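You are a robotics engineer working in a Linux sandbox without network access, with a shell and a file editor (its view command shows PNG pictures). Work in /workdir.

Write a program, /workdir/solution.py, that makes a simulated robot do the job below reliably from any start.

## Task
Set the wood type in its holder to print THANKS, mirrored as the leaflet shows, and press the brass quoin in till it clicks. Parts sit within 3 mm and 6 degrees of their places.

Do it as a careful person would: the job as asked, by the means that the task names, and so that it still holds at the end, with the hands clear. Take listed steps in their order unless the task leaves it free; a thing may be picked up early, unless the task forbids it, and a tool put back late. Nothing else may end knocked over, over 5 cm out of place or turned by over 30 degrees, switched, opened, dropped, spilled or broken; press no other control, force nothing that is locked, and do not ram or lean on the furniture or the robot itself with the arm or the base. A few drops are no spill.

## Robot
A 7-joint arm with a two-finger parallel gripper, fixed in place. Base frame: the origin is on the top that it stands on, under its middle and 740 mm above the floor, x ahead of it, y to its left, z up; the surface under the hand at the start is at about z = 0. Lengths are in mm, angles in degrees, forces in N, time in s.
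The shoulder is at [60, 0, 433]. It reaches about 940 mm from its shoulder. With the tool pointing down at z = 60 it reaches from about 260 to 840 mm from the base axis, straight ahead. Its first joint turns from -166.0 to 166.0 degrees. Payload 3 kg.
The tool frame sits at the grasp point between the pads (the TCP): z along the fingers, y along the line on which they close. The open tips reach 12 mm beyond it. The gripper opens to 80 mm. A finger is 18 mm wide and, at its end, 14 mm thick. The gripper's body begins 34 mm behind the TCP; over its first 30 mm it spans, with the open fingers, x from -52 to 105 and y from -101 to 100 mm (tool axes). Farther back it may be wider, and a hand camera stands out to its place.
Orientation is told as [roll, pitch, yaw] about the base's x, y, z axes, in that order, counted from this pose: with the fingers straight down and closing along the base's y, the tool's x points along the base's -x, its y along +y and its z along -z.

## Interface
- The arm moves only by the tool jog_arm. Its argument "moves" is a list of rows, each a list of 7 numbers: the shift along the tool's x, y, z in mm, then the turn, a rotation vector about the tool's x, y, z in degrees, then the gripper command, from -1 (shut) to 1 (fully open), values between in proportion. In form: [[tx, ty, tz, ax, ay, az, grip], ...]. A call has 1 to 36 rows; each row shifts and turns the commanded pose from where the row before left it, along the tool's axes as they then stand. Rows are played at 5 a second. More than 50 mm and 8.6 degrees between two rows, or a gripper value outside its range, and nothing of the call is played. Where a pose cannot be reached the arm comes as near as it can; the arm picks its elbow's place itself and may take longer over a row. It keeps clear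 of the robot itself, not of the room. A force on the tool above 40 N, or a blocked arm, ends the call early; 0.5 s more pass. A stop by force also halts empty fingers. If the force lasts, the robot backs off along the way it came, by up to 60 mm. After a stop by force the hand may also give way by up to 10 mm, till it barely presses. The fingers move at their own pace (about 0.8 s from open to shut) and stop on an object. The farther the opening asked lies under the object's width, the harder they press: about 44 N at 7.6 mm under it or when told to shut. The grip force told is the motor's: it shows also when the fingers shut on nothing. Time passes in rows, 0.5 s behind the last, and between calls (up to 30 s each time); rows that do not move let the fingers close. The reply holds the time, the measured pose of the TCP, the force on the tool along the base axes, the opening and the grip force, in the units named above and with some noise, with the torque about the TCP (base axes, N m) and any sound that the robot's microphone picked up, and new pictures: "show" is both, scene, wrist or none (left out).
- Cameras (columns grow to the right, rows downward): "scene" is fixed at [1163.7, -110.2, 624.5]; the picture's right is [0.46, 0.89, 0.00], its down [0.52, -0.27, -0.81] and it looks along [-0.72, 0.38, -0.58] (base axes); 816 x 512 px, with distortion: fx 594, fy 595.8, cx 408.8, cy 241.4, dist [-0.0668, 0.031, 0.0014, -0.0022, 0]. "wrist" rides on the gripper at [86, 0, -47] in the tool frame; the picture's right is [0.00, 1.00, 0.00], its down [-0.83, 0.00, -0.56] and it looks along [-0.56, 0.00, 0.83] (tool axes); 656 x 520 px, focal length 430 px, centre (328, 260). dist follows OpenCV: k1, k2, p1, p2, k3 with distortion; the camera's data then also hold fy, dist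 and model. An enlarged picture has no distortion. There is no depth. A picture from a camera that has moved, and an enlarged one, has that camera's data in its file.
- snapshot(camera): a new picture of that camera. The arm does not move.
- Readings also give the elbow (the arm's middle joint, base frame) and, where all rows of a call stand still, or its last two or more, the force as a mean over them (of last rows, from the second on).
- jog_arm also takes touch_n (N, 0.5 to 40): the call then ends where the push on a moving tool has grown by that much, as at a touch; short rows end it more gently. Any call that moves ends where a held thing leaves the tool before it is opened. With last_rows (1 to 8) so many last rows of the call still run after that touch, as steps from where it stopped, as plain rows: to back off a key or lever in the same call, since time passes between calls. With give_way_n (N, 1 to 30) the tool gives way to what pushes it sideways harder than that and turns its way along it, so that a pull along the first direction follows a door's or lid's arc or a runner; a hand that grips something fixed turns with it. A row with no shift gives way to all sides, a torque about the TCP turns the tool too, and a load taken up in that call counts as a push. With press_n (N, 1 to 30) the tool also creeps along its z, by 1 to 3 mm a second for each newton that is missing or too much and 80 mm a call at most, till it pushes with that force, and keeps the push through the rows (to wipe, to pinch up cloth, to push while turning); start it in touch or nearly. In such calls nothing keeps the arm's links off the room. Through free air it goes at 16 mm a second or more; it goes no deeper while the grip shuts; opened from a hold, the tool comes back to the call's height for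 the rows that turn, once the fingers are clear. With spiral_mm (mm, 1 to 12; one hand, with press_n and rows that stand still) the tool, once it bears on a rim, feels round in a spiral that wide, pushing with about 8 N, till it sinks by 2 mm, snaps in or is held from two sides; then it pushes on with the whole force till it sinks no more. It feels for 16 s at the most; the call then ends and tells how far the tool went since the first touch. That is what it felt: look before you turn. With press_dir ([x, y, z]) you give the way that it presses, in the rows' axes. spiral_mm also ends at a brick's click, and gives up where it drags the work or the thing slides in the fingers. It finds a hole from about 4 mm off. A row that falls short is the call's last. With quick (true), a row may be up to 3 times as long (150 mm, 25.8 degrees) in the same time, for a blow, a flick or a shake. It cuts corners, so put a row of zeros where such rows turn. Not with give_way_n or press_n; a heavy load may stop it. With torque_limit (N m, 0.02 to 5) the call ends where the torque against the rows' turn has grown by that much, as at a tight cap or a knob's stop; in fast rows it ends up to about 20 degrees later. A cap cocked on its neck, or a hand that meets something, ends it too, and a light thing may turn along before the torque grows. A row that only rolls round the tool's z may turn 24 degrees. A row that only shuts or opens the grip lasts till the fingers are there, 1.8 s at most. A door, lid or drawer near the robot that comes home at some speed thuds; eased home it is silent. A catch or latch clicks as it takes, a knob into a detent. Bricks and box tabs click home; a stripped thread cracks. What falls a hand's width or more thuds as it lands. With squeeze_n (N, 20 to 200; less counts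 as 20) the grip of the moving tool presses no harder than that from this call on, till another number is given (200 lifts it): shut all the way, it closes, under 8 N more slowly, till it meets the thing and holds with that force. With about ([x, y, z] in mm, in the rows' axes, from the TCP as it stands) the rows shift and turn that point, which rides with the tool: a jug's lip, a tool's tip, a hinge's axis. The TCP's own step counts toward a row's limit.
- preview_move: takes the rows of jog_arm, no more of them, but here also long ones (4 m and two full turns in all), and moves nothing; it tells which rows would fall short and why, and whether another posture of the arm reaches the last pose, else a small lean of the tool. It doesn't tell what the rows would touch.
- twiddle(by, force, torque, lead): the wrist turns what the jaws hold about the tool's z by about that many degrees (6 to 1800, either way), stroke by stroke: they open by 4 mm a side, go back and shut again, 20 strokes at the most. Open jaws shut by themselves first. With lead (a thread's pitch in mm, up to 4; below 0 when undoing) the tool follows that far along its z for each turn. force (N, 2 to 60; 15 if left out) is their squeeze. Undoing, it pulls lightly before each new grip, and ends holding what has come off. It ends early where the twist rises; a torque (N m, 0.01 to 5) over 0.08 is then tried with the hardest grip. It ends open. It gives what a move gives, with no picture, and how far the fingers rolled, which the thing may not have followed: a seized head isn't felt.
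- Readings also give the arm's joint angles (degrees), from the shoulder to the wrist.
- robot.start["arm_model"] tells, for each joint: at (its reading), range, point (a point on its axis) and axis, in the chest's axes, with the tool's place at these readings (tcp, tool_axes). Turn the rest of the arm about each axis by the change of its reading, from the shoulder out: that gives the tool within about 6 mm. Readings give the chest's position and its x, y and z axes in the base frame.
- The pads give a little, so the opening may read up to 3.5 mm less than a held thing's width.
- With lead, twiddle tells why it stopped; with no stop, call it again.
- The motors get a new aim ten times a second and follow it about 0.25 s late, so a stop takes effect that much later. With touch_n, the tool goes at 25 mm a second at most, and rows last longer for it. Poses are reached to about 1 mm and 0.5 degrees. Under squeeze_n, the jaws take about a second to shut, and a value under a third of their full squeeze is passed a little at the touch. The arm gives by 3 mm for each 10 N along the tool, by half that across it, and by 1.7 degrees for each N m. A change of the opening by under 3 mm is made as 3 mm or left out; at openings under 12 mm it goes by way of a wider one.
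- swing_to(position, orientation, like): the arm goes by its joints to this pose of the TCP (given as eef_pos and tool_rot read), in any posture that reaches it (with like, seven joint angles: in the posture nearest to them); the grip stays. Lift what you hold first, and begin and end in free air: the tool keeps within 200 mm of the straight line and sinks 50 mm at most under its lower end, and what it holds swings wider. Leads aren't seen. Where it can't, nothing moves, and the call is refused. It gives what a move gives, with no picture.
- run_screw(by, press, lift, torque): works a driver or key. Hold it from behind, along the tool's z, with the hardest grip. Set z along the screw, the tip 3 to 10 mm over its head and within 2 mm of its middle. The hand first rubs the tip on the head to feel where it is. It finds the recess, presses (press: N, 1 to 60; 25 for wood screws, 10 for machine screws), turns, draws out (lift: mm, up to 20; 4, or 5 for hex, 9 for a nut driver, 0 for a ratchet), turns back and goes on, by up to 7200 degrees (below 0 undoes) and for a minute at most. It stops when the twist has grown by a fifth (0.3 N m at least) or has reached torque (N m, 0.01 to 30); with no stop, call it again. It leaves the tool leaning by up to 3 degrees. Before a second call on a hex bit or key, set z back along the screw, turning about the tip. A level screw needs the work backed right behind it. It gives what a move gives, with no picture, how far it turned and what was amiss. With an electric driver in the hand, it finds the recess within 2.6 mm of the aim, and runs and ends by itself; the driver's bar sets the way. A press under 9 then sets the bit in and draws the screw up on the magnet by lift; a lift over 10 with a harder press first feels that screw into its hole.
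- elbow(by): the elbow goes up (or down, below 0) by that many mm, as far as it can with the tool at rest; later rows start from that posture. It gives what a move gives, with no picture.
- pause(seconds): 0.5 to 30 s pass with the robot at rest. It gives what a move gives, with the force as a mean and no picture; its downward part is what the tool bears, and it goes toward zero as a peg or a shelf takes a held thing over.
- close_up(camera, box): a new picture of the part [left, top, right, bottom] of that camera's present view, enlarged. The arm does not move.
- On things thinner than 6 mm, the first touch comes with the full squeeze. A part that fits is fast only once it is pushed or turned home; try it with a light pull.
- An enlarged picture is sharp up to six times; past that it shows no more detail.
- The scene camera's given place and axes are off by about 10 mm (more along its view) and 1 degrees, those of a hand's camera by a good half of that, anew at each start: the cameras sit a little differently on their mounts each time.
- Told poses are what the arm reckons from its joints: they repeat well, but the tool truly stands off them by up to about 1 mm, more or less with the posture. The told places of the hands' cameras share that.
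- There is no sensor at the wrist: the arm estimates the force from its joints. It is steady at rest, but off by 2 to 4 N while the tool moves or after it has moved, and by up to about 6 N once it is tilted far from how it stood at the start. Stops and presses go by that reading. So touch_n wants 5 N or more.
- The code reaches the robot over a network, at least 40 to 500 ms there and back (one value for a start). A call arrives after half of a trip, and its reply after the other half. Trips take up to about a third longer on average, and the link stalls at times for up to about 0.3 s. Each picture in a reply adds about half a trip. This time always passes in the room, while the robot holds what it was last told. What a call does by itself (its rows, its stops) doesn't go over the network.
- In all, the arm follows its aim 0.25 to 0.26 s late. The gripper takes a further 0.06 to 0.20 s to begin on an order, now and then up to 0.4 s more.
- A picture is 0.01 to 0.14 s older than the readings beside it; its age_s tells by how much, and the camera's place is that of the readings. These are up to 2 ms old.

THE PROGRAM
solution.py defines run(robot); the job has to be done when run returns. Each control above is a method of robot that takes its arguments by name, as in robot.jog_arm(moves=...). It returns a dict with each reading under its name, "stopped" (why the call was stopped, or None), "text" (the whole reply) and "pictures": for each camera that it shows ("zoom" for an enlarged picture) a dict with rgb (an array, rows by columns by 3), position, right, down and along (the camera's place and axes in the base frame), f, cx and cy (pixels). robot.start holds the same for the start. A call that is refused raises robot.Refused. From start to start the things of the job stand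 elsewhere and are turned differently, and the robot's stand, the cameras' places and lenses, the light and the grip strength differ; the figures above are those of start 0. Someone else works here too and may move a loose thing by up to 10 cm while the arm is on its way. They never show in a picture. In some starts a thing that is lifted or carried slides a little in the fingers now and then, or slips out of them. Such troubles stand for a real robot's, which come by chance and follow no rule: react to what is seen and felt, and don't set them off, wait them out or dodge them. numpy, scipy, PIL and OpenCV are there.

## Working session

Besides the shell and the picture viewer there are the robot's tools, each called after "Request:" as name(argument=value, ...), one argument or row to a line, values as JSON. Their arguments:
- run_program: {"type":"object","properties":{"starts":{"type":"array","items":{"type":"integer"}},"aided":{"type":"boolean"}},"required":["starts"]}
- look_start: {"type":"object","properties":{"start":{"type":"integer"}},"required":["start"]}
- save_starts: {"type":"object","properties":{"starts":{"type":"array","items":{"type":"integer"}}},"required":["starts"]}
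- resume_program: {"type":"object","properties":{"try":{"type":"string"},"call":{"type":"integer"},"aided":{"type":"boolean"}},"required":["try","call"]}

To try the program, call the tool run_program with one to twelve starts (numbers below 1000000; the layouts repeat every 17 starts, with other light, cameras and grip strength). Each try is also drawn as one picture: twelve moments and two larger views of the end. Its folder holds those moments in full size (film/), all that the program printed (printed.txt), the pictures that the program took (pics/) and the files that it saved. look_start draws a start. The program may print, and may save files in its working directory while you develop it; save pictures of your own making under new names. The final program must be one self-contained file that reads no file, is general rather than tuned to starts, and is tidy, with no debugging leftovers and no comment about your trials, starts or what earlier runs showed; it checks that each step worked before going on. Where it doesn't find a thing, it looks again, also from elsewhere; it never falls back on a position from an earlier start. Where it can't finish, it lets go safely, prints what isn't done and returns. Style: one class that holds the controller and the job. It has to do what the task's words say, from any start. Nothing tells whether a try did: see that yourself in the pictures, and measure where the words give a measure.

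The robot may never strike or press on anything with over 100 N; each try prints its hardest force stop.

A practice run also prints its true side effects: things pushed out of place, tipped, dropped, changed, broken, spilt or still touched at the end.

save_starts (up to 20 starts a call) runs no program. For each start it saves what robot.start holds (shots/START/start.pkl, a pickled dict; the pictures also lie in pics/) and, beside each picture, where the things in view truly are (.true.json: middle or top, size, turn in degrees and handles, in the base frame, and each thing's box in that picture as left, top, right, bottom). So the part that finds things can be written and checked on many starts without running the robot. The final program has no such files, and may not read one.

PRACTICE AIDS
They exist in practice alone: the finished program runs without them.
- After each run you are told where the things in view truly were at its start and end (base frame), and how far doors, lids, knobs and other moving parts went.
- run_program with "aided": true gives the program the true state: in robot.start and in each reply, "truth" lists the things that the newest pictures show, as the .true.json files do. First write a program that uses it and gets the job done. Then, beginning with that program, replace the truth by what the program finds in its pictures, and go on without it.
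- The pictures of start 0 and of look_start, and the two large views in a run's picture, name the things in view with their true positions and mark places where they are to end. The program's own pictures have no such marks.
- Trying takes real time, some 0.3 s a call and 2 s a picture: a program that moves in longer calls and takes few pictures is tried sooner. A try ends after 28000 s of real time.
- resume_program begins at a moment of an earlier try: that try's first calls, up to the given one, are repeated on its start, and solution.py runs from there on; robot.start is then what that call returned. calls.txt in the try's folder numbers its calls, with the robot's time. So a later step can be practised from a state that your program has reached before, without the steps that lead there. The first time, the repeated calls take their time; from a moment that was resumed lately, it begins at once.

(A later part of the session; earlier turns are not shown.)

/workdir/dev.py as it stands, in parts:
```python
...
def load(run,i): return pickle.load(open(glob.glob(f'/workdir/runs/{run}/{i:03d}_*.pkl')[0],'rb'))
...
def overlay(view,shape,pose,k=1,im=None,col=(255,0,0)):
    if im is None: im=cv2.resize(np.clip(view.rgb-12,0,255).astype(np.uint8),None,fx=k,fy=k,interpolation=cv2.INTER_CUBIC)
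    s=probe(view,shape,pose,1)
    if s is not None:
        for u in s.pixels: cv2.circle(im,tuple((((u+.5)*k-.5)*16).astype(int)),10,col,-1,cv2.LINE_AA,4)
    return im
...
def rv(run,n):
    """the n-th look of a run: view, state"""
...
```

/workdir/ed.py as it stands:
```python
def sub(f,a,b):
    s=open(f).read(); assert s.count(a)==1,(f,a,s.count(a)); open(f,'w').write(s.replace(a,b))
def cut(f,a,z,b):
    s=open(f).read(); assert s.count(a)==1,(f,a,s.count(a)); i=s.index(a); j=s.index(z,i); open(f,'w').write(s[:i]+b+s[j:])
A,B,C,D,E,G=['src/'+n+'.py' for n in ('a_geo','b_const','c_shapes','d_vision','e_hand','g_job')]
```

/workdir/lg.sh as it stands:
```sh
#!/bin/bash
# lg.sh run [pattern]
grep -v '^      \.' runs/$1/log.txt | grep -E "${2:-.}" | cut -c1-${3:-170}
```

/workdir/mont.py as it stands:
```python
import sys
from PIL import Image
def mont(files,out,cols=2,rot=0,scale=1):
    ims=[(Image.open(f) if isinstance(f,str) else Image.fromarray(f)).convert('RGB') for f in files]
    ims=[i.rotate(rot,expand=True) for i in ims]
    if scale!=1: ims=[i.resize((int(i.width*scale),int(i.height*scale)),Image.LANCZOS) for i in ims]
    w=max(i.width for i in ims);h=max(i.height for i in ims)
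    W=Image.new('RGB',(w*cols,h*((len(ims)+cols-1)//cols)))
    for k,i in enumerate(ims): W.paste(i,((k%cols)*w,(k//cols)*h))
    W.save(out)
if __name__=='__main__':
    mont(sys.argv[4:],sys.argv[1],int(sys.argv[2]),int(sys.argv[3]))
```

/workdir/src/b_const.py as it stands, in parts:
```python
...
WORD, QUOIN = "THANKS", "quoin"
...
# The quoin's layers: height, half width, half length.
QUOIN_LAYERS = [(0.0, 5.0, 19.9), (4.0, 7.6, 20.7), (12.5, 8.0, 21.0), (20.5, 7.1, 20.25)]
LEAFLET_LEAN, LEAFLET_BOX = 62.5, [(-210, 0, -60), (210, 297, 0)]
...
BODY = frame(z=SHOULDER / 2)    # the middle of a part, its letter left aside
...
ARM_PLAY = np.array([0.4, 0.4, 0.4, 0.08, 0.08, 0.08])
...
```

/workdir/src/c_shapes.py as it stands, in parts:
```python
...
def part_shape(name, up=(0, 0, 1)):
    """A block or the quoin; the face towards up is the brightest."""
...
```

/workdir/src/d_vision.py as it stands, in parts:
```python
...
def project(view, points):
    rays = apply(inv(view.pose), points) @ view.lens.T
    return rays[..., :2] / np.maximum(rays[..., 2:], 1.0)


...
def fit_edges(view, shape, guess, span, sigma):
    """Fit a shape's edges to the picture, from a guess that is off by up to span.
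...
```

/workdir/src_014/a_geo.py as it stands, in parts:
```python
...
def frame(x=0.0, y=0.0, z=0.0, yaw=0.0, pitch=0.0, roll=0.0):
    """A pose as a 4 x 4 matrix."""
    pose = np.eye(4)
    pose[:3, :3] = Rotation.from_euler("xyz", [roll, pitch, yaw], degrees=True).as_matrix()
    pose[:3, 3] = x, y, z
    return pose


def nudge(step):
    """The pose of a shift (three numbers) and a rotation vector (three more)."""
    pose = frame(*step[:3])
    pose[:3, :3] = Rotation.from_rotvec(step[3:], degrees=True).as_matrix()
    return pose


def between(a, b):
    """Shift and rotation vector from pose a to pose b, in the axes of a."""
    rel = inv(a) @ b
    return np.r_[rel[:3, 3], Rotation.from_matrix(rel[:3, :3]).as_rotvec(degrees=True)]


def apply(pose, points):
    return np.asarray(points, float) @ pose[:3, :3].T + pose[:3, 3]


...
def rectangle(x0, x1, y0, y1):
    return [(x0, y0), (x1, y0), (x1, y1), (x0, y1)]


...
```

View /tmp/a.png

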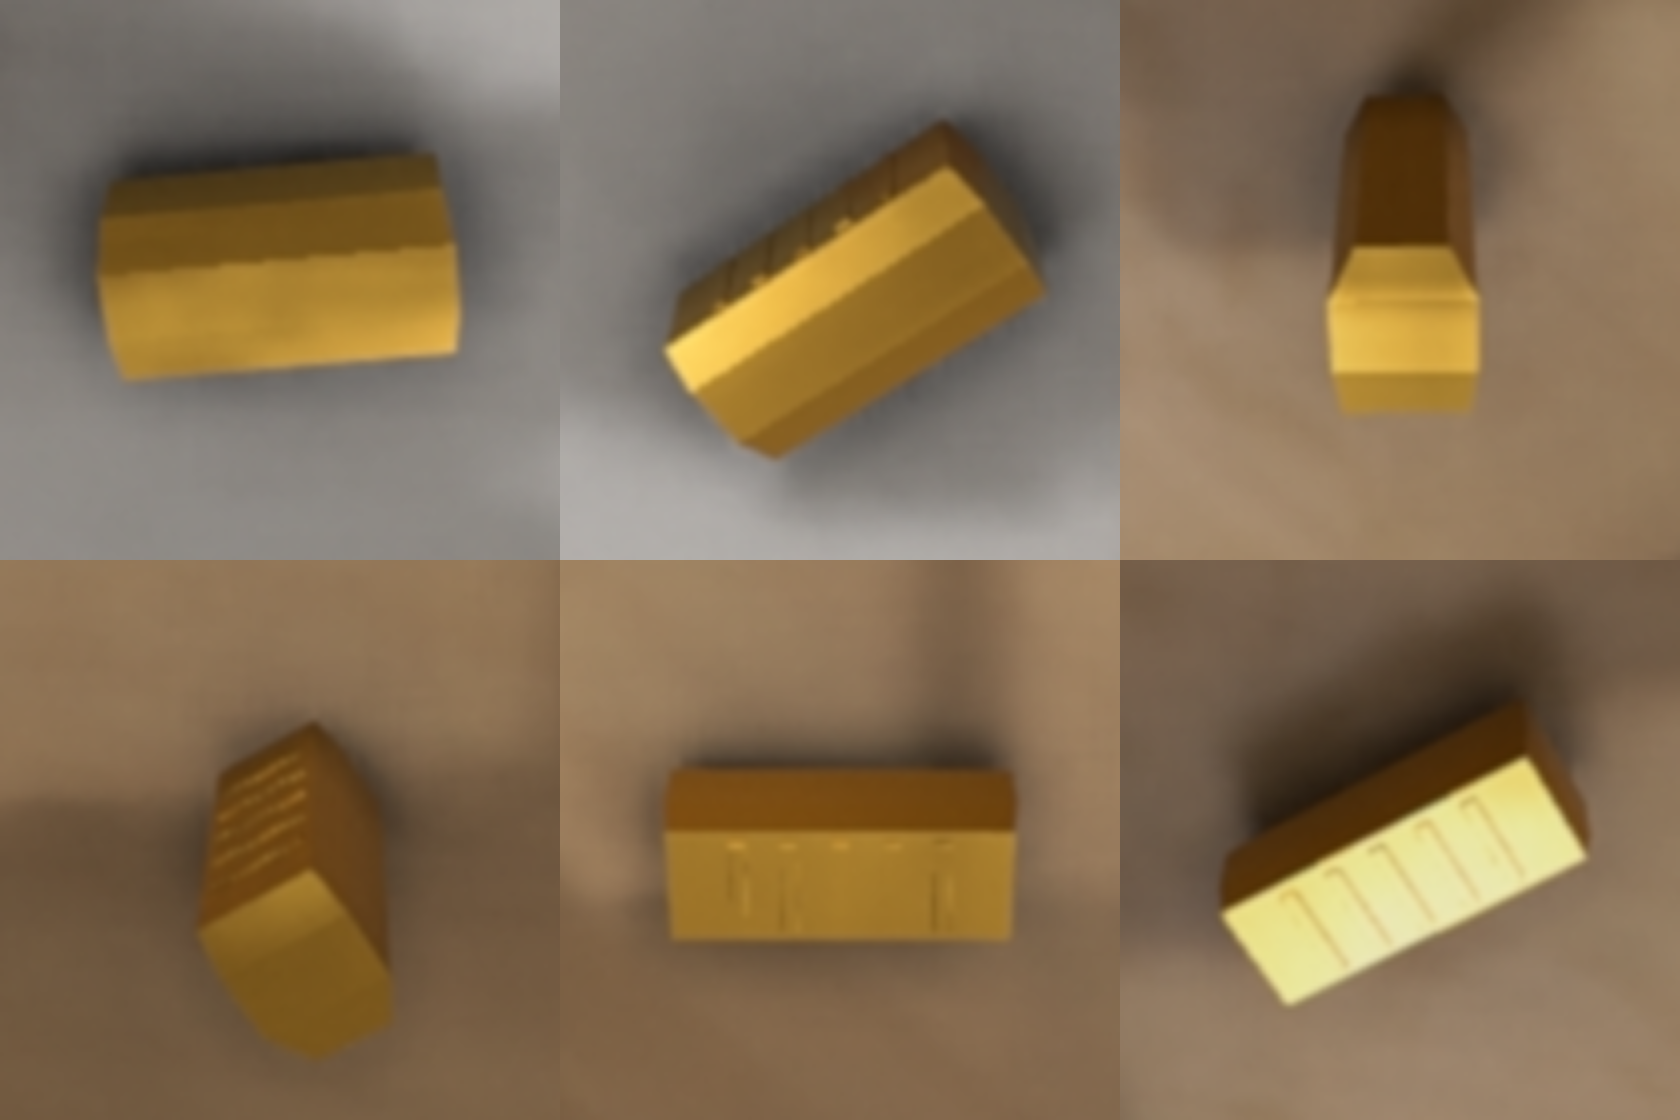

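```bash
cd /workdir; cat > tt.py <<'E'
from dev import *
cs={47:(680,-419,14),48:(680,-419,14),63:(600,-244,20),64:(600,-244,20),58:(609,-187,10),59:(609,-187,10)}
org={47:(0,0),48:(560,0),63:(1120,0),64:(0,560),58:(560,560),59:(1120,560)}
pts={47:[(110,183),(433,153),(102,215),(440,187),(98,275),(455,243),(125,380),(458,350)],
48:[(680,292),(943,120),(666,350),(948,167),(693,393),(983,205),(742,443),(1027,260),(776,458),(1046,292)],
63:[(1353,246),(1451,246),(1328,298),(1480,298),(1333,372),(1478,372),(1341,412),(1472,412),(1367,95),(1444,95),(1346,135),(1467,135)],
64:[(200,932),(311,868),(219,773),(315,720),(316,1058),(392,1020)],
58:[(667,831),(1016,831),(672,940),(1011,940),(673,770),(1010,770)],
59:[(1221,914),(1529,757),(1586,858),(1289,1005),(1228,857),(1522,700)]}
lay={47:[0,0,0,0,1,1,3,3],48:[3,3,3,3,2,2,1,1,0,0],63:[0,0,1,1,2,2,3,3,0,0,1,1],64:[3,3,3,3,0,0],58:[3,3,3,3,0,0],59:[3,3,3,3,0,0]}
V={n:rv('019_start103',n)[0] for n in cs}
P={n:(np.array(pts[n])-org[n]+.5)/4-.5+project(V[n],np.array(cs[n],float)).astype(int)-70 for n in cs}
def ring(L,k): z,x,y=L[k]; return np.array([(*p,z) for p in rectangle(-x,x,-y,y)])
L0=np.array([(0,5,19),(6,8,21),(15.5,8,21),(20.5,7.2,20.3)])
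def res(v,n,pose,L):
    out=[]
    for p,k in zip(P[n],lay[n]):
        d=project(v,apply(pose,ring(L,k)))-p; out.append(d[norm(d,axis=1).argmin()])
    return np.concatenate(out)
pairs=[(47,48),(63,64),(58,59)]; init=[]
for pr in pairs:
    best=None
    for turn in (frame(),frame(pitch=90),frame(roll=90)):
        for yaw in range(0,360,30):
            g=frame(*cs[pr[0]],yaw)@turn@frame(z=-10)
            r=least_squares(lambda x:np.concatenate([res(V[n],n,g@nudge(x),L0) for n in pr]),np.zeros(6),max_nfev=15)
            if best is None or r.cost<best[0]: best=r.cost,g@nudge(r.x)
    print(best[0],(best[1]@BODY).round(2)); init.append(best[1])
def f(x):
    L=np.r_[0,x[:11]].reshape(4,3); out=[]
    for i,pr in enumerate(pairs):
        pose=init[i]@nudge(x[11+6*i:17+6*i])
        for j,n in enumerate(pr):
            play=x[29+12*i+6*j:35+12*i+6*j]
            v=SimpleNamespace(lens=V[n].lens,pose=V[n].pose@nudge(play))
            out+=[res(v,n,pose,L)/.4,play/ARM_PLAY]
    return np.concatenate(out)
r=least_squares(f,np.r_[L0.ravel()[1:],np.zeros(18+36)],loss='soft_l1')
print(r.cost,np.r_[0,r.x[:11]].reshape(4,3).round(2))
for i in range(3): print((init[i]@nudge(r.x[11+6*i:17+6*i])).round(2))
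print(r.x[29:].reshape(-1,6).round(2))
E
python3 tt.py
```

```text
14.079734017533907 [[   0.02    0.47   -0.88  682.62]
 [  -0.01    0.88    0.47 -420.12]
 [   1.      0.      0.02   13.36]
 [   0.      0.      0.      1.  ]]
5.924450587924852 [[   1.     -0.      0.01  600.21]
 [   0.01   -0.     -1.   -237.69]
 [   0.      1.     -0.     20.43]
 [   0.      0.      0.      1.  ]]
52.90486942751788 [[  -0.     -1.      0.02  608.99]
 [   1.     -0.     -0.01 -186.97]
 [   0.01    0.02    1.     10.23]
 [   0.      0.      0.      1.  ]]
51.38264666335523 [[ 0.    5.04 20.01]
 [ 5.89  7.99 20.93]
 [14.98  7.99 21.03]
 [20.83  7.25 20.18]]
[[   0.02    0.47   -0.88  691.43]
 [  -0.01    0.88    0.47 -424.93]
 [   1.      0.      0.02   12.57]
 [   0.      0.      0.      1.  ]]
[[   1.     -0.      0.01  600.19]
 [   0.01    0.     -1.   -227.61]
 [   0.      1.      0.     20.04]
 [   0.      0.      0.      1.  ]]
[[  -0.     -1.      0.01  609.06]
 [   1.     -0.     -0.   -187.11]
 [   0.      0.01    1.      0.48]
 [   0.      0.      0.      1.  ]]
[[-0.   -0.18 -0.03  0.03 -0.    0.  ]
 [-0.08 -0.1  -0.11  0.02 -0.01 -0.  ]
 [ 0.06 -0.16  0.13  0.04  0.02 -0.01]
 [ 0.02  0.01 -0.23  0.01 -0.    0.01]
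 [-0.08  0.16  0.19 -0.03 -0.01  0.02]
 [ 0.04  0.29  0.04 -0.04  0.02 -0.01]]
```

```bash
cd /workdir; sed -i 's/58:\[3,3,3,3,0,0\],59:\[3,3,3,3,0,0\]/58:[3,3,3,3,1,1],59:[3,3,3,3,1,1]/' tt.py; python3 tt.py | tail -24;  sed -i 's/58:\[3,3,3,3,1,1\],59:\[3,3,3,3,1,1\]/58:[3,3,3,3,0,0],59:[3,3,3,3,1,1]/' tt.py; python3 tt.py | tail -24 | head -6
```

```text
 [   0.01    0.      1.     10.03]
 [   0.      0.      0.      1.  ]]
21.753643682649177 [[ 0.    4.96 19.85]
 [ 5.92  7.92 20.84]
 [14.97  7.98 20.99]
 [20.82  7.27 20.21]]
[[   0.01    0.47   -0.88  691.53]
 [  -0.01    0.88    0.47 -424.91]
 [   1.      0.      0.01   13.09]
 [   0.      0.      0.      1.  ]]
[[   1.     -0.      0.01  600.16]
 [   0.01    0.     -1.   -227.61]
 [   0.      1.      0.     20.27]
 [   0.      0.      0.      1.  ]]
[[   0.      1.     -0.    609.23]
 [  -1.      0.      0.01 -187.19]
 [   0.01    0.      1.     -0.17]
 [   0.      0.      0.      1.  ]]
[[-0.05 -0.06  0.07  0.01 -0.01 -0.  ]
 [-0.05  0.05 -0.08 -0.   -0.01  0.  ]
 [ 0.04 -0.09  0.13  0.02  0.02 -0.  ]
 [ 0.03  0.04 -0.16  0.01  0.    0.01]
 [-0.04  0.02  0.02  0.   -0.    0.01]
 [-0.03  0.04  0.01  0.    0.   -0.  ]]
 [   0.02    0.      1.     10.19]
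 [   0.      0.      0.      1.  ]]
33.13165482696164 [[ 0.    4.97 19.95]
 [ 5.92  7.91 20.9 ]
 [14.97  7.98 21.02]
 [20.81  7.27 20.2 ]]
```

```bash
cd /workdir; python3 - <<'E'
from ed import *
sub(B,"[(0.0, 5.0, 19.9), (4.0, 7.6, 20.7), (12.5, 8.0, 21.0), (20.5, 7.1, 20.25)]","[(0.0, 5.0, 20.0), (6.0, 8.0, 21.0), (15.0, 8.0, 21.0), (20.9, 7.25, 20.2)]")
E
cat > tt.py <<'E'
from dev import *
ims=[]
for run in sorted(glob.glob('runs/01[1-9]_*')):
    run=run[5:]
    for f in sorted(glob.glob(f'runs/{run}/v*.pkl')):
        st=pickle.load(open(f,'rb'))
        if st.get('held') and st['held']['name']=='quoin':
            n=int(f[-7:-4])
            try: v,st=rv(run,n)
            except Exception as e: print(run,n,e); continue
            if st.width<30 or 'pose' not in st.held: continue
            guess=st.hand@st.held['pose']
            fit, slid = (fit_edges(v, part_shape(QUOIN), guess, span, (3, 0.7, 3, 0.01, 4, 0.01)) for span in (np.zeros(6), (8, 0, 9, 0, 14, 0)))
            print(run,n,inv(st.held['pose'])[:3,3].round(1),round(fit.support,2),round(slid.support,2),fit.count,between(guess,fit.pose).round(1),between(guess,slid.pose).round(1))
            u=project(v,(guess@BODY)[:3,3]).astype(int)
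            im=overlay(v,part_shape(QUOIN),fit.pose,2)
            ims.append(im[max(2*u[1]-150,0):,2*u[0]-250:2*u[0]+250][:300])
mont(ims[-12:],'/tmp/a.png',3)
E
python3 tt.py
```

```text
011_start12 38 [-3.5  0.  22.5] 0.67 0.7 63 [ 0.   0.  -0.8  0.   3.4 -0. ] [ 0.6  0.  -0.9  0.   0.3 -0. ]
011_start12 39 [-2.8 -0.  22.4] 0.68 0.67 63 [ 0.7  0.  -0.6  0.  -0.1 -0. ] [ 0.7  0.  -0.6  0.  -0.  -0. ]
011_start14 39 [-3.5  0.  22.5] 0.23 0.66 63 [-1.1 -0.1  1.  -0.  -0.1  0. ] [ 0.1 -0.2 -1.  -0.   0.5  0. ]
011_start14 40 [-2.1  0.6 22.2] 0.79 0.73 64 [ 0.7  0.  -1.1 -0.   1.2  0. ] [ 0.2  0.  -0.9 -0.   5.1  0. ]
014_start108 34 [ 3.5  0.  22.5] 0.83 0.87 66 [-1.2  0.2 -0.6  0.   3.9 -0. ] [-0.5  0.2 -0.9  0.   0.3 -0. ]
014_start108 35 [ 3.5 -0.  22.5] 0.23 0.5 65 [-0.7  0.2  0.2 -0.   0.3  0. ] [  2.2  -0.1   2.3  -0.  -12.8   0. ]
014_start108 39 [ 3.5  0.  22.5] 0.9 0.9 66 [ 0.8  0.2 -0.7  0.  -0.1 -0. ] [ 0.8  0.2 -0.7  0.  -0.1 -0. ]
014_start108 40 [ 3.5 -0.1 22.5] 0.61 0.46 66 [ 0.9  0.2 -0.8  0.  -0.2 -0. ] [  3.9  -0.3   2.    0.  -12.4  -0. ]
014_start108 44 [ 3.5  0.  22.5] 0.83 0.83 67 [ 0.2  0.2 -1.3 -0.   3.5  0. ] [ 0.2  0.2 -1.3 -0.   3.5  0. ]
014_start108 45 [ 3.5 -0.  22.8] 0.43 0.6 67 [ 1.3  0.1 -1.1 -0.   0.5  0. ] [ 1.9  0.1 -1.2 -0.  -3.1  0. ]
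014_start108 46 [ 3.7 -0.3 23. ] 0.6 0.57 68 [ 0.6 -0.  -0.9 -0.   0.6  0. ] [  2.5  -0.    2.5  -0.  -11.8   0. ]
014_start108 50 [ 3.5  0.  22.5] 0.21 0.83 65 [-0.2  0.   0.2 -0.   0.7  0. ] [ 0.5  0.1 -1.4  0.   0.2 -0. ]
014_start108 51 [ 3.5  0.  22.5] 0.23 0.51 65 [ 0.7  0.2  0.  -0.  -0.5  0. ] [  2.5   0.2   2.3  -0.  -12.9   0. ]
014_start108 55 [ 3.5  0.  22.5] 0.8 0.82 66 [-0.2  0.1 -0.3 -0.   0.6  0. ] [-0.7  0.3 -0.2 -0.   4.3  0. ]
014_start108 56 [ 4.3 -0.  21.8] 0.45 0.58 66 [ 1.7  0.2 -1.2 -0.   0.5  0. ] [ 2.4  0.2 -1.3 -0.  -3.5  0. ]
014_start108 57 [ 4.1 -0.2 22.1] 0.59 0.46 66 [ 0.6  0.  -0.9 -0.   0.6  0. ] [  5.2   0.    1.1  -0.  -12.    0. ]
014_start108 61 [ 3.5  0.  22.5] 0.78 0.89 66 [ 0.2  0.2 -1.7  0.   3.7 -0. ] [ 1.   0.2 -2.   0.   0.3 -0. ]
014_start108 62 [ 3.5 -0.  22.5] 0.18 0.52 65 [ 1.   0.2 -0.3 -0.  -1.5 -0. ] [  3.    0.2   2.6   0.  -15.   -0. ]
014_start5 39 [-3.5  0.  22.5] 0.68 0.73 64 [-0.9  0.2 -1.   0.   4.2 -0. ] [-0.3  0.3 -1.1  0.   0.1 -0. ]
014_start5 40 [-3.5 -0.4 22.5] 0.29 0.89 62 [-1.2 -0.2  0.7  0.  -0.4 -0. ] [-0.1 -0.2 -1.2  0.   0.2 -0. ]
018_start3 26 [-3.5  0.  22.5] 0.22 0.89 64 [-0.  -0.1 -0.  -0.   0.7 -0. ] [ 0.5 -0.2 -1.2 -0.  -0.2 -0. ]
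019_start103 55 [-3.5  0.  22.5] 0.98 0.98 63 [ 1.6  0.1  2.6  0.  -0.4  0. ] [ 1.6  0.1  2.5  0.  -0.4  0. ]
019_start103 71 [-3.5  0.  22.5] 0.92 0.89 65 [ 2.1  0.1  1.6  0.  -0.3  0. ] [ 2.2  0.1  1.6  0.  -0.4  0. ]
019_start106 54 [ 3.5 -0.  22.5] 0.79 0.79 64 [ 0.5  0.4 -1.4 -0.  -3.2 -0. ] [ 0.5  0.5 -1.4 -0.  -3.2 -0. ]
```

View /tmp/a.png

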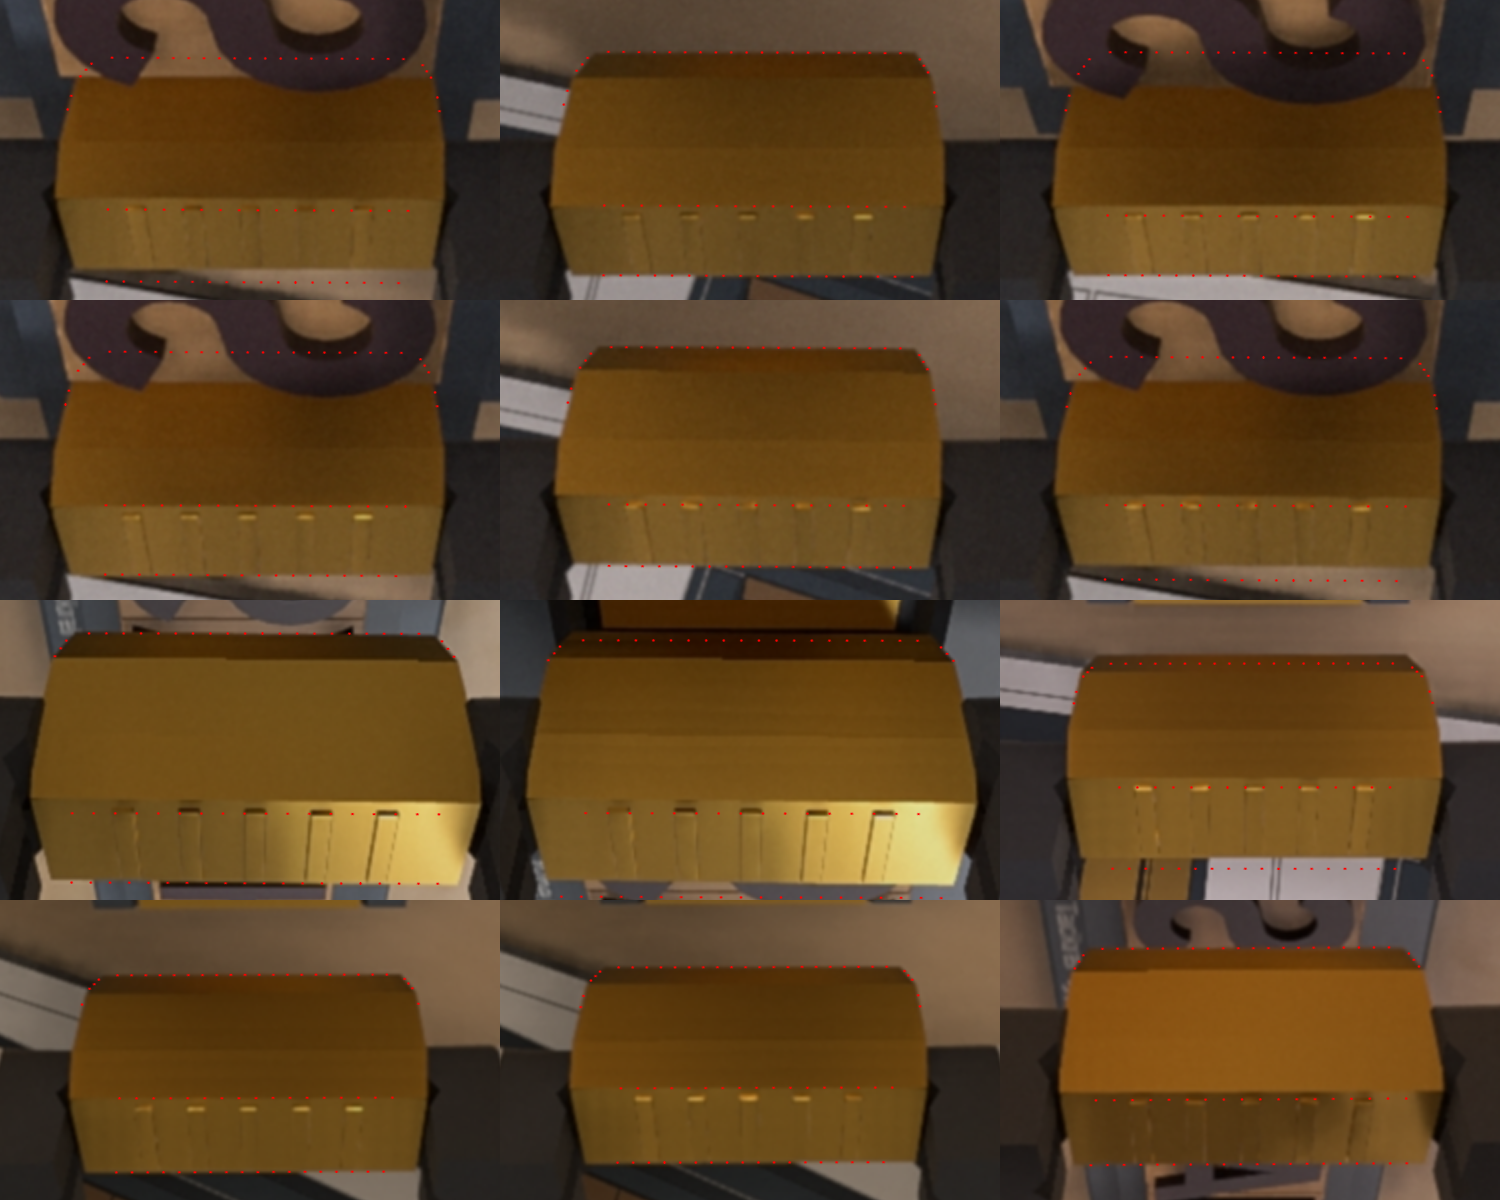

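```bash
cd /workdir; for s in 103 106 109; do echo == $s; ./lg.sh 019_start$s 'lumps|option|STRESS|plan' 150 | grep -B1 -A2 -E 'lumps' | grep -v '^--'; done; ./lg.sh 018_start3 'lumps|option' 150 | grep -A1 lumps
```

```text
== 103
123s p13 STRESS drop H tray [612.2 -415.1 76.1 147.9 28.2 0.9]
135s p15   lumps 1.00 [ 639. -432.] 0.96; 0.40 [ 755. -369.] 0.41; 0.40 [ 771. -432.] 0.25; 0.40 [ 620. -477.] 0.24;
152s p17     option 136.86 0.88 <637.1 -433.1 18.7 y127.7> (np.float64(-1.0), np.float64(0.0), np.float64(-0.0)) 0.06
152s p17     option 136.85 0.88 <637.1 -433.1 18.7 y-52.3> (np.float64(1.0), np.float64(-0.0), np.float64(-0.0)) 0.06
329s p30 STRESS drop K way [547.3 -181.3 86.5 -115.6 25.8 3.9]
338s p32   lumps 0.92 [ 576. -250.] 0.73; 0.59 [ 585. -229.] 0.18; 0.51 [ 388. -106.] 0.20; 0.49 [ 640. -288.] 0.19;
356s p34     option 122.06 0.78 <571.3 -252.5 13.3 y-42.0> (np.float64(-1.0), np.float64(0.0), np.float64(-0.0)) 0.08
356s p34     option 117.82 0.76 <571.3 -252.0 13.8 y122.0> (np.float64(-1.0), np.float64(-0.0), np.float64(0.0)) 0.03
487s p44 STRESS drop quoin tray [686.4 -415.5 76.5 161.6 36.6 8.2]
498s p46   lumps 0.95 [ 683. -420.] 0.78;
513s p48     option 116.80 0.96 <683.5 -420.8 15.4 y-25.0> (np.float64(1.0), np.float64(-0.0), np.float64(0.0)) 0.06
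513s p48     option 115.76 0.95 <683.5 -420.8 15.4 y155.0> (np.float64(-1.0), np.float64(0.0), np.float64(0.0)) 0.06
513s p48 plan quoin 0 44.30 1 [-4.6 0.0 20.4 360.0 -20.0] pick [679.0 -418.4 27.7 -28.2] put [679.0 -418.4 27.7 -28.2]
553s p51   lumps 0.88 [ 541. -336.] 0.82;
566s p53     option 116.69 0.99 <542.9 -335.6 12.3 y-179.6> (np.float64(0.0), np.float64(-0.0), np.float64(1.0)) 0.03
566s p53     option 116.69 0.99 <542.9 -335.6 12.3 y0.4> (np.float64(-0.0), np.float64(0.0), np.float64(1.0)) 0.03
566s p53 plan quoin 0 14.30 2 [-3.5 0.0 22.5 180.0 0.0] pick [546.4 -335.6 24.8 0.4] put [524.7 -87.4 34.1 78.7]
620s p57   lumps 0.94 [ 610. -188.] 0.86; 0.53 [535. -82.] 0.51;
635s p59     option 108.57 0.89 <609.3 -186.9 13.8 y90.0> (np.float64(-0.0), np.float64(0.0), np.float64(-1.0)) 0.06
635s p59     option 107.52 0.88 <609.3 -186.9 13.8 y-90.0> (np.float64(0.0), np.float64(-0.0), np.float64(-1.0)) 0.06
635s p59 plan quoin 0 26.30 1 [-0.0 -9.2 23.6 -270.0 -8.0] pick [600.0 -186.9 26.5 0.0] put [600.0 -186.9 26.5 0.0]
677s p62   lumps 0.66 [ 600. -248.] 0.85; 0.42 [ 600. -223.] 0.32;
690s p64     option 107.12 0.95 <600.2 -237.3 21.3 y2.8> (np.float64(0.0), np.float64(1.0), np.float64(0.0)) 0.04
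690s p64     option 104.88 0.94 <600.2 -237.3 21.3 y-177.2> (np.float64(-0.0), np.float64(-1.0), np.float64(0.0)) 0.04
690s p64 plan quoin 0 30.00 1 [0.0 0.0 43.9 180.0 -20.0] pick [600.2 -237.8 44.2 92.8] put [600.2 -237.8 44.2 92.8]
732s p67   lumps 0.93 [ 579. -310.] 0.84; 0.40 [ 600. -300.] 0.52;
744s p69     option 115.79 0.89 <578.1 -310.7 12.9 y-60.0> (np.float64(0.0), np.float64(0.0), np.float64(1.0)) 0.05
744s p69     option 113.68 0.88 <578.1 -310.7 12.9 y120.0> (np.float64(-0.0), np.float64(-0.0), np.float64(1.0)) 0.05
== 106
182s p19 STRESS drop H way [589.9 280.2 81.7 184.2 39.7 -7.0]
191s p21   lumps 0.98 [611. 310.] 0.46; 0.48 [730. 183.] 0.22; 0.46 [649. 219.] 0.18; 0.46 [518. 394.] 0.26;
212s p23     option 101.89 0.75 <613.0 306.4 13.5 y162.9> (np.float64(1.0), np.float64(0.0), np.float64(0.0)) 0.02
212s p23     option 98.68 0.74 <612.8 306.1 15.2 y172.4> (np.float64(-1.0), np.float64(0.0), np.float64(-0.0)) 0.11
520s p48 STRESS drop quoin tray [747.5 281.4 77.3 190.2 24.3 4.8]
531s p50   lumps 0.52 [754. 280.] 0.75;
545s p52     option 109.28 0.92 <753.1 279.7 19.6 y-171.9> (np.float64(-0.0), np.float64(-0.0), np.float64(1.0)) 0.12
545s p52     option 106.85 0.91 <753.1 279.7 19.6 y8.1> (np.float64(0.0), np.float64(0.0), np.float64(1.0)) 0.12
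== 109
116s p13 STRESS drop H way [587.5 -224.0 84.1 22.5 37.6 -1.8]
124s p15   lumps 0.91 [ 587. -338.] 0.48; 0.56 [ 530. -184.] 0.59; 0.53 [ 590. -308.] 0.25; 0.47 [ 670. -296.] 0.17;
139s p17     option 120.87 0.86 <588.9 -338.3 12.5 y3.5> (np.float64(0.0), np.float64(-0.0), np.float64(-1.0)) 0.12
139s p17     option 120.53 0.86 <588.6 -339.1 13.0 y-176.4> (np.float64(0.0), np.float64(0.0), np.float64(-1.0)) 0.09
139s p17 plan H 0 36.80 1 [-0.0 -9.2 24.4 -270.0 -15.0] pick [588.3 -329.1 23.9 -86.5] put [588.3 -329.1 23.9 -86.5]
190s p20   lumps 0.90 [ 576. -299.] 0.43; 0.47 [ 594. -269.] 0.23; 0.46 [ 636. -329.] 0.19; 0.43 [ 680. -287.] 0.18;
207s p22     option 130.15 0.83 <574.2 -300.7 19.9 y1.2> (np.float64(-0.0), np.float64(-1.0), np.float64(-0.0)) 0.10
207s p22     option 128.99 0.83 <574.2 -300.7 19.9 y-178.8> (np.float64(0.0), np.float64(1.0), np.float64(-0.0)) 0.10
411s p38 STRESS drop S holder [648.9 -140.3 89.4 23.1 14.2 -5.6]
420s p40   lumps 0.49 [ 674. -292.] 0.17; 0.47 [ 704. -262.] 0.18; 0.42 [ 553. -251.] 0.26;
432s p41   lumps 0.46 [ 627. -342.] 0.22; 0.45 [ 837. -406.] 0.18; 0.44 [ 672. -295.] 0.21; 0.43 [ 701. -267.] 0.23;
447s p42   lumps 0.47 [ 313. -500.] 0.08; 0.46 [ 342. -527.] 0.07; 0.44 [430. -58.] 0.25; 0.44 [ 589. -224.] 0.27;
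458s p43   lumps 0.58 [ 834. -416.] 0.22; 0.48 [ 642. -431.] 0.22; 0.47 [ 620. -411.] 0.20; 0.43 [ 771. -275.] 0.32;
468s p44   lumps 0.48 [ 653. -431.] 0.30; 0.44 [ 634. -412.] 0.24; 0.44 [ 836. -412.] 0.20; 0.43 [ 772. -464.] 0.26;
480s p45   lumps 0.46 [405.  59.] 0.21; 0.45 [434. -58.] 0.10; 0.44 [426.  44.] 0.20; 0.43 [356.  95.] 0.19;
493s p46   lumps 0.42 [ 273. -101.] 0.38; 0.42 [291.  67.] 0.19; 0.42 [214. -14.] 0.20; 0.41 [ 315. -131.] 0.42;
506s p48   lumps 0.50 [ 677. -290.] 0.21; 0.47 [ 704. -263.] 0.17; 0.42 [ 773. -265.] 0.32; 0.41 [620. -86.] 0.22;
516s p49   lumps 0.45 [ 836. -408.] 0.18; 0.45 [ 635. -334.] 0.28; 0.45 [ 893. -441.] 0.29; 0.44 [ 672. -295.] 0.33;
529s p50   lumps 0.47 [ 556. -121.] 0.37; 0.45 [ 625. -337.] 0.23; 0.45 [ 601. -217.] 0.34; 0.42 [403. -93.] 0.20;
541s p51   lumps 0.47 [ 479. -222.] 0.16; 0.45 [ 834. -414.] 0.19; 0.42 [ 636. -425.] 0.18; 0.41 [ 630. -339.] 0.30;
550s p52   lumps 0.48 [ 656. -434.] 0.30; 0.45 [ 638. -416.] 0.23; 0.44 [ 836. -412.] 0.21; 0.43 [ 770. -466.] 0.26;
561s p53   lumps 0.46 [409.  56.] 0.20; 0.46 [435. -56.] 0.18; 0.43 [357.  94.] 0.19; 0.43 [387.  73.] 0.20;
573s p54   lumps 0.42 [290.  68.] 0.21; 0.42 [217. -10.] 0.19; 0.41 [ 272. -101.] 0.37; 0.40 [242. -79.] 0.37;
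585s p56   lumps 0.50 [ 677. -290.] 0.21; 0.47 [ 703. -265.] 0.18; 0.41 [ 773. -265.] 0.31; 0.41 [613. -91.] 0.23;
595s p57   lumps 0.46 [ 633. -336.] 0.18; 0.46 [ 837. -406.] 0.18; 0.45 [ 894. -441.] 0.28; 0.44 [ 673. -295.] 0.30;
607s p58   lumps 0.47 [ 555. -123.] 0.34; 0.45 [ 622. -342.] 0.22; 0.45 [ 601. -217.] 0.34; 0.41 [402. -96.] 0.20;
616s p59   lumps 0.49 [ 477. -219.] 0.13; 0.46 [ 839. -414.] 0.20; 0.42 [ 636. -425.] 0.21; 0.41 [ 804. -305.] 0.24;
624s p60   lumps 0.48 [ 657. -436.] 0.30; 0.45 [ 638. -416.] 0.23; 0.44 [ 836. -412.] 0.21; 0.43 [ 768. -467.] 0.26;
633s p61   lumps 0.46 [434. -55.] 0.18; 0.46 [404.  59.] 0.20; 0.43 [358.  94.] 0.19; 0.42 [430.  41.] 0.19;
642s p62   lumps 0.42 [ 271. -100.] 0.38; 0.41 [214. -14.] 0.20; 0.41 [ 316. -131.] 0.40; 0.41 [290.  67.] 0.20;
654s p64   lumps 0.50 [ 679. -289.] 0.21; 0.47 [ 701. -266.] 0.18; 0.42 [ 773. -265.] 0.32; 0.41 [622. -86.] 0.22;
664s p65   lumps 0.45 [ 837. -407.] 0.18; 0.45 [ 627. -342.] 0.30; 0.45 [ 892. -441.] 0.28; 0.44 [ 672. -296.] 0.27;
675s p66   lumps 0.47 [ 556. -121.] 0.36; 0.45 [ 623. -340.] 0.20; 0.44 [ 602. -216.] 0.33; 0.42 [401. -96.] 0.21;
684s p67   lumps 0.49 [ 479. -223.] 0.15; 0.47 [ 839. -415.] 0.19; 0.42 [ 635. -424.] 0.19; 0.41 [ 803. -304.] 0.23;
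692s p68   lumps 0.48 [ 656. -434.] 0.30; 0.45 [ 638. -416.] 0.25; 0.44 [ 836. -412.] 0.20; 0.43 [ 770. -466.] 0.26;
702s p69   lumps 0.46 [436. -54.] 0.14; 0.46 [409.  56.] 0.20; 0.43 [358.  93.] 0.19; 0.43 [386.  72.] 0.20;
711s p70   lumps 0.42 [ 273. -101.] 0.38; 0.42 [290.  67.] 0.21; 0.41 [ 315. -131.] 0.42; 0.41 [432. -49.] 0.32;
724s p72   lumps 0.49 [ 679. -289.] 0.21; 0.47 [ 704. -263.] 0.17; 0.42 [ 773. -265.] 0.31; 0.40 [620. -86.] 0.23;
732s p73   lumps 0.46 [ 634. -335.] 0.27; 0.45 [ 838. -407.] 0.18; 0.45 [ 895. -443.] 0.27; 0.43 [ 673. -296.] 0.33;
746s p74   lumps 0.47 [ 556. -121.] 0.38; 0.45 [ 623. -340.] 0.22; 0.44 [ 599. -219.] 0.32; 0.42 [400. -99.] 0.19;
756s p75   lumps 0.50 [ 478. -223.] 0.15; 0.47 [ 838. -415.] 0.20; 0.42 [ 636. -425.] 0.20; 0.42 [ 802. -304.] 0.25;
766s p76   lumps 0.48 [ 658. -436.] 0.30; 0.44 [ 637. -417.] 0.23; 0.44 [ 835. -412.] 0.22; 0.43 [ 769. -466.] 0.27;
778s p77   lumps 0.47 [435. -55.] 0.14; 0.46 [408.  56.] 0.21; 0.43 [357.  93.] 0.19; 0.43 [386.  72.] 0.20;
787s p78   lumps 0.42 [ 273. -101.] 0.37; 0.41 [291.  68.] 0.21; 0.41 [215. -13.] 0.21; 0.41 [ 315. -131.] 0.41;
799s p80   lumps 0.49 [ 677. -290.] 0.21; 0.47 [ 700. -268.] 0.18; 0.42 [ 773. -265.] 0.32; 0.41 [613. -91.] 0.23;
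808s p81   lumps 0.46 [ 838. -407.] 0.18; 0.45 [ 632. -336.] 0.30; 0.45 [ 893. -441.] 0.28; 0.45 [ 671. -297.] 0.28;
818s p82   lumps 0.47 [ 556. -121.] 0.39; 0.45 [ 601. -217.] 0.32; 0.45 [ 622. -342.] 0.22; 0.41 [400. -99.] 0.19;
826s p83   lumps 0.45 [ 835. -415.] 0.21; 0.45 [ 486. -233.] 0.21; 0.44 [ 465. -214.] 0.09; 0.42 [ 637. -427.] 0.20;
835s p84   lumps 0.48 [ 658. -436.] 0.30; 0.45 [ 637. -417.] 0.25; 0.44 [ 835. -412.] 0.21; 0.43 [ 769. -466.] 0.26;
845s p85   lumps 0.46 [434. -57.] 0.16; 0.46 [405.  59.] 0.19; 0.43 [429.  41.] 0.19; 0.43 [614. -87.] 0.10;
855s p86   lumps 0.42 [ 273. -101.] 0.38; 0.41 [293.  70.] 0.21; 0.41 [ 315. -131.] 0.41; 0.40 [432. -50.] 0.33;
868s p88   lumps 0.50 [ 680. -287.] 0.21; 0.47 [ 704. -263.] 0.18; 0.42 [ 773. -265.] 0.30; 0.40 [620. -86.] 0.25;
877s p89   lumps 0.46 [ 626. -342.] 0.30; 0.46 [ 836. -407.] 0.20; 0.45 [ 895. -443.] 0.26; 0.44 [ 674. -294.] 0.33;
890s p90   lumps 0.47 [ 556. -121.] 0.36; 0.45 [ 623. -340.] 0.21; 0.45 [ 601. -217.] 0.34; 0.41 [403. -93.] 0.20;
900s p91   lumps 0.47 [ 478. -223.] 0.14; 0.47 [ 838. -415.] 0.19; 0.42 [ 634. -424.] 0.20; 0.41 [ 802. -304.] 0.24;
911s p92   lumps 0.48 [ 655. -433.] 0.30; 0.44 [ 633. -412.] 0.23; 0.44 [ 835. -412.] 0.21; 0.43 [ 769. -466.] 0.26;
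921s p93   lumps 0.46 [407.  57.] 0.20; 0.46 [434. -55.] 0.16; 0.43 [353.  96.] 0.18; 0.43 [386.  72.] 0.20;
932s p94   lumps 0.42 [291.  68.] 0.21; 0.41 [ 276. -103.] 0.36; 0.41 [432. -49.] 0.33; 0.40 [251. -85.] 0.38;
944s p96   lumps 0.50 [ 680. -287.] 0.21; 0.47 [ 704. -263.] 0.18; 0.42 [ 773. -265.] 0.32; 0.40 [620. -86.] 0.21;
954s p97   lumps 0.46 [ 626. -342.] 0.28; 0.45 [ 836. -407.] 0.18; 0.45 [ 895. -443.] 0.27; 0.45 [ 674. -294.] 0.34;
971s p98   lumps 0.47 [ 556. -121.] 0.36; 0.45 [ 622. -340.] 0.20; 0.44 [ 601. -217.] 0.32; 0.42 [ 398. -100.] 0.20;
980s p99   lumps 0.46 [ 838. -415.] 0.19; 0.46 [ 477. -220.] 0.15; 0.42 [ 639. -428.] 0.20; 0.40 [ 802. -304.] 0.23;
992s p100   lumps 0.48 [ 658. -436.] 0.29; 0.44 [ 637. -417.] 0.24; 0.44 [ 835. -412.] 0.21; 0.43 [ 768. -468.] 0.24;
1005s p101   lumps 0.46 [434. -57.] 0.14; 0.46 [407.  57.] 0.20; 0.43 [430.  41.] 0.20; 0.43 [353.  96.] 0.18;
1019s p102   lumps 0.41 [291.  68.] 0.21; 0.41 [ 278. -104.] 0.36; 0.40 [ 315. -131.] 0.41; 0.40 [432. -49.] 0.33;
1032s p104   lumps 0.50 [ 677. -290.] 0.21; 0.47 [ 700. -268.] 0.18; 0.42 [ 773. -265.] 0.32; 0.40 [622. -86.] 0.21;
1042s p105   lumps 0.46 [ 836. -407.] 0.19; 0.45 [ 630. -338.] 0.28; 0.45 [ 894. -443.] 0.26; 0.44 [ 674. -293.] 0.28;
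1055s p106   lumps 0.47 [ 555. -122.] 0.36; 0.45 [ 600. -218.] 0.34; 0.45 [ 621. -342.] 0.20; 0.42 [ 398. -101.] 0.18;
1067s p107   lumps 0.47 [ 838. -415.] 0.19; 0.45 [ 478. -222.] 0.15; 0.42 [ 638. -427.] 0.19; 0.41 [ 802. -303.] 0.23;
1079s p108   lumps 0.48 [ 655. -434.] 0.30; 0.44 [ 632. -411.] 0.22; 0.44 [ 835. -413.] 0.21; 0.43 [ 769. -467.] 0.26;
1091s p109   lumps 0.46 [410.  55.] 0.20; 0.46 [435. -56.] 0.11; 0.44 [ 695. -108.] 0.45; 0.43 [354.  96.] 0.18;
1104s p110   lumps 0.42 [291.  68.] 0.21; 0.41 [ 271. -100.] 0.37; 0.41 [249. -84.] 0.37; 0.40 [ 315. -132.] 0.42;
1117s p112   lumps 0.50 [ 680. -287.] 0.22; 0.48 [ 704. -263.] 0.18; 0.43 [ 773. -265.] 0.32; 0.40 [622. -86.] 0.21;
1127s p113   lumps 0.46 [ 633. -335.] 0.24; 0.45 [ 837. -407.] 0.19; 0.45 [ 894. -443.] 0.28; 0.44 [ 675. -293.] 0.31;
1139s p114   lumps 0.47 [ 555. -121.] 0.37; 0.45 [ 622. -340.] 0.21; 0.45 [ 600. -217.] 0.32; 0.42 [ 397. -100.] 0.20;
1150s p115   lumps 0.46 [ 839. -415.] 0.19; 0.44 [ 474. -217.] 0.14; 0.42 [ 635. -424.] 0.20; 0.41 [ 803. -304.] 0.24;
1160s p116   lumps 0.48 [ 658. -436.] 0.30; 0.44 [ 637. -415.] 0.23; 0.44 [ 835. -412.] 0.21; 0.43 [ 769. -466.] 0.25;
1170s p117   lumps 0.46 [410.  56.] 0.20; 0.46 [435. -55.] 0.12; 0.44 [ 695. -108.] 0.45; 0.43 [353.  98.] 0.18;
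1183s p118   lumps 0.41 [291.  68.] 0.20; 0.41 [ 274. -101.] 0.38; 0.41 [247. -82.] 0.36; 0.40 [252.  16.] 0.21;
1199s p120   lumps 0.50 [ 677. -290.] 0.21; 0.47 [ 704. -263.] 0.18; 0.42 [ 773. -265.] 0.32; 0.41 [613. -91.] 0.25;
1211s p121   lumps 0.45 [ 837. -406.] 0.18; 0.45 [ 629. -340.] 0.30; 0.45 [ 896. -443.] 0.31; 0.44 [ 674. -295.] 0.29;
1224s p122   lumps 0.47 [ 555. -122.] 0.36; 0.45 [ 597. -219.] 0.33; 0.45 [ 621. -342.] 0.24; 0.42 [399. -99.] 0.20;
1236s p123   lumps 0.46 [ 837. -415.] 0.19; 0.45 [ 462. -216.] 0.09; 0.42 [ 638. -427.] 0.20; 0.41 [ 804. -306.] 0.25;
1247s p124   lumps 0.48 [ 658. -437.] 0.29; 0.44 [ 637. -416.] 0.23; 0.44 [ 836. -411.] 0.19; 0.43 [ 767. -468.] 0.25;
1259s p125   lumps 0.46 [408.  57.] 0.19; 0.46 [435. -56.] 0.14; 0.45 [ 694. -108.] 0.46; 0.43 [354.  96.] 0.18;
1267s p126   lumps 0.41 [291.  68.] 0.20; 0.41 [ 273. -100.] 0.37; 0.40 [432. -51.] 0.31; 0.40 [253.  17.] 0.21;
1280s p128   lumps 0.50 [ 677. -290.] 0.21; 0.47 [ 700. -268.] 0.18; 0.43 [ 773. -265.] 0.32; 0.41 [ 527. -142.] 0.23;
1293s p129   lumps 0.46 [ 630. -338.] 0.25; 0.45 [ 837. -407.] 0.18; 0.45 [ 894. -442.] 0.28; 0.44 [ 672. -296.] 0.28;
1306s p130   lumps 0.47 [ 553. -123.] 0.34; 0.45 [ 600. -218.] 0.33; 0.45 [ 621. -342.] 0.20; 0.42 [399. -99.] 0.18;
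1316s p131   lumps 0.45 [ 837. -415.] 0.17; 0.43 [ 477. -222.] 0.13; 0.42 [ 639. -429.] 0.19; 0.41 [ 804. -306.] 0.24;
1326s p132   lumps 0.48 [ 655. -434.] 0.29; 0.44 [ 632. -411.] 0.21; 0.44 [ 835. -413.] 0.20; 0.43 [ 769. -467.] 0.25;
1339s p133   lumps 0.46 [403.  60.] 0.20; 0.46 [ 694. -108.] 0.45; 0.45 [433. -57.] 0.20; 0.44 [429.  42.] 0.21;
1351s p134   lumps 0.41 [291.  68.] 0.21; 0.41 [ 274. -102.] 0.38; 0.40 [432. -49.] 0.34; 0.40 [241. -78.] 0.36;
1368s p136   lumps 0.50 [ 677. -290.] 0.21; 0.47 [ 700. -268.] 0.18; 0.43 [ 773. -265.] 0.33; 0.41 [ 529. -140.] 0.24;
1379s p137   lumps 0.46 [ 630. -338.] 0.27; 0.45 [ 837. -407.] 0.18; 0.45 [ 894. -443.] 0.29; 0.44 [ 672. -296.] 0.28;
1391s p138   lumps 0.47 [ 555. -122.] 0.35; 0.45 [ 624. -339.] 0.19; 0.45 [ 600. -218.] 0.34; 0.42 [399. -99.] 0.19;
1401s p139   lumps 0.46 [ 837. -415.] 0.19; 0.43 [ 468. -222.] 0.10; 0.42 [ 635. -424.] 0.19; 0.41 [ 803. -304.] 0.22;
1412s p140   lumps 0.48 [ 658. -435.] 0.31; 0.45 [ 637. -416.] 0.23; 0.44 [ 836. -411.] 0.20; 0.43 [ 769. -467.] 0.26;
1422s p141   lumps 0.46 [ 694. -108.] 0.44; 0.45 [408.  57.] 0.20; 0.45 [432. -59.] 0.20; 0.44 [349.  99.] 0.17;
1434s p142   lumps 0.41 [291.  68.] 0.20; 0.41 [ 273. -100.] 0.37; 0.41 [432. -51.] 0.37; 0.40 [253.  17.] 0.21;
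257s p2   lumps 0.99 [705. 283.] 0.44; 0.91 [680. 341.] 0.80; 0.71 [761. 266.] 0.71; 0.61 [749. 290.] 0.36;
278s p4     option 125.82 0.89 <683.4 339.9 19.2 y55.2> (np.float64(0.0), np.float64(-0.0), np.float64(-1.0)) 0.03
--
320s p7   lumps 0.96 [575. 245.] 0.32; 0.45 [749. 209.] 0.34; 0.44 [697. 186.] 0.33; 0.42 [632. 207.] 0.20;
330s p8   lumps 0.99 [701. 282.] 0.56; 0.92 [577. 246.] 0.70; 0.91 [437. 394.] 0.75; 0.72 [151. 208.] 0.62;
349s p10     option -0.02 0.36 <428.5 381.3 24.0 y97.1> (np.float64(-0.0), np.float64(-1.0), np.float64(-0.0)) 26.83
```

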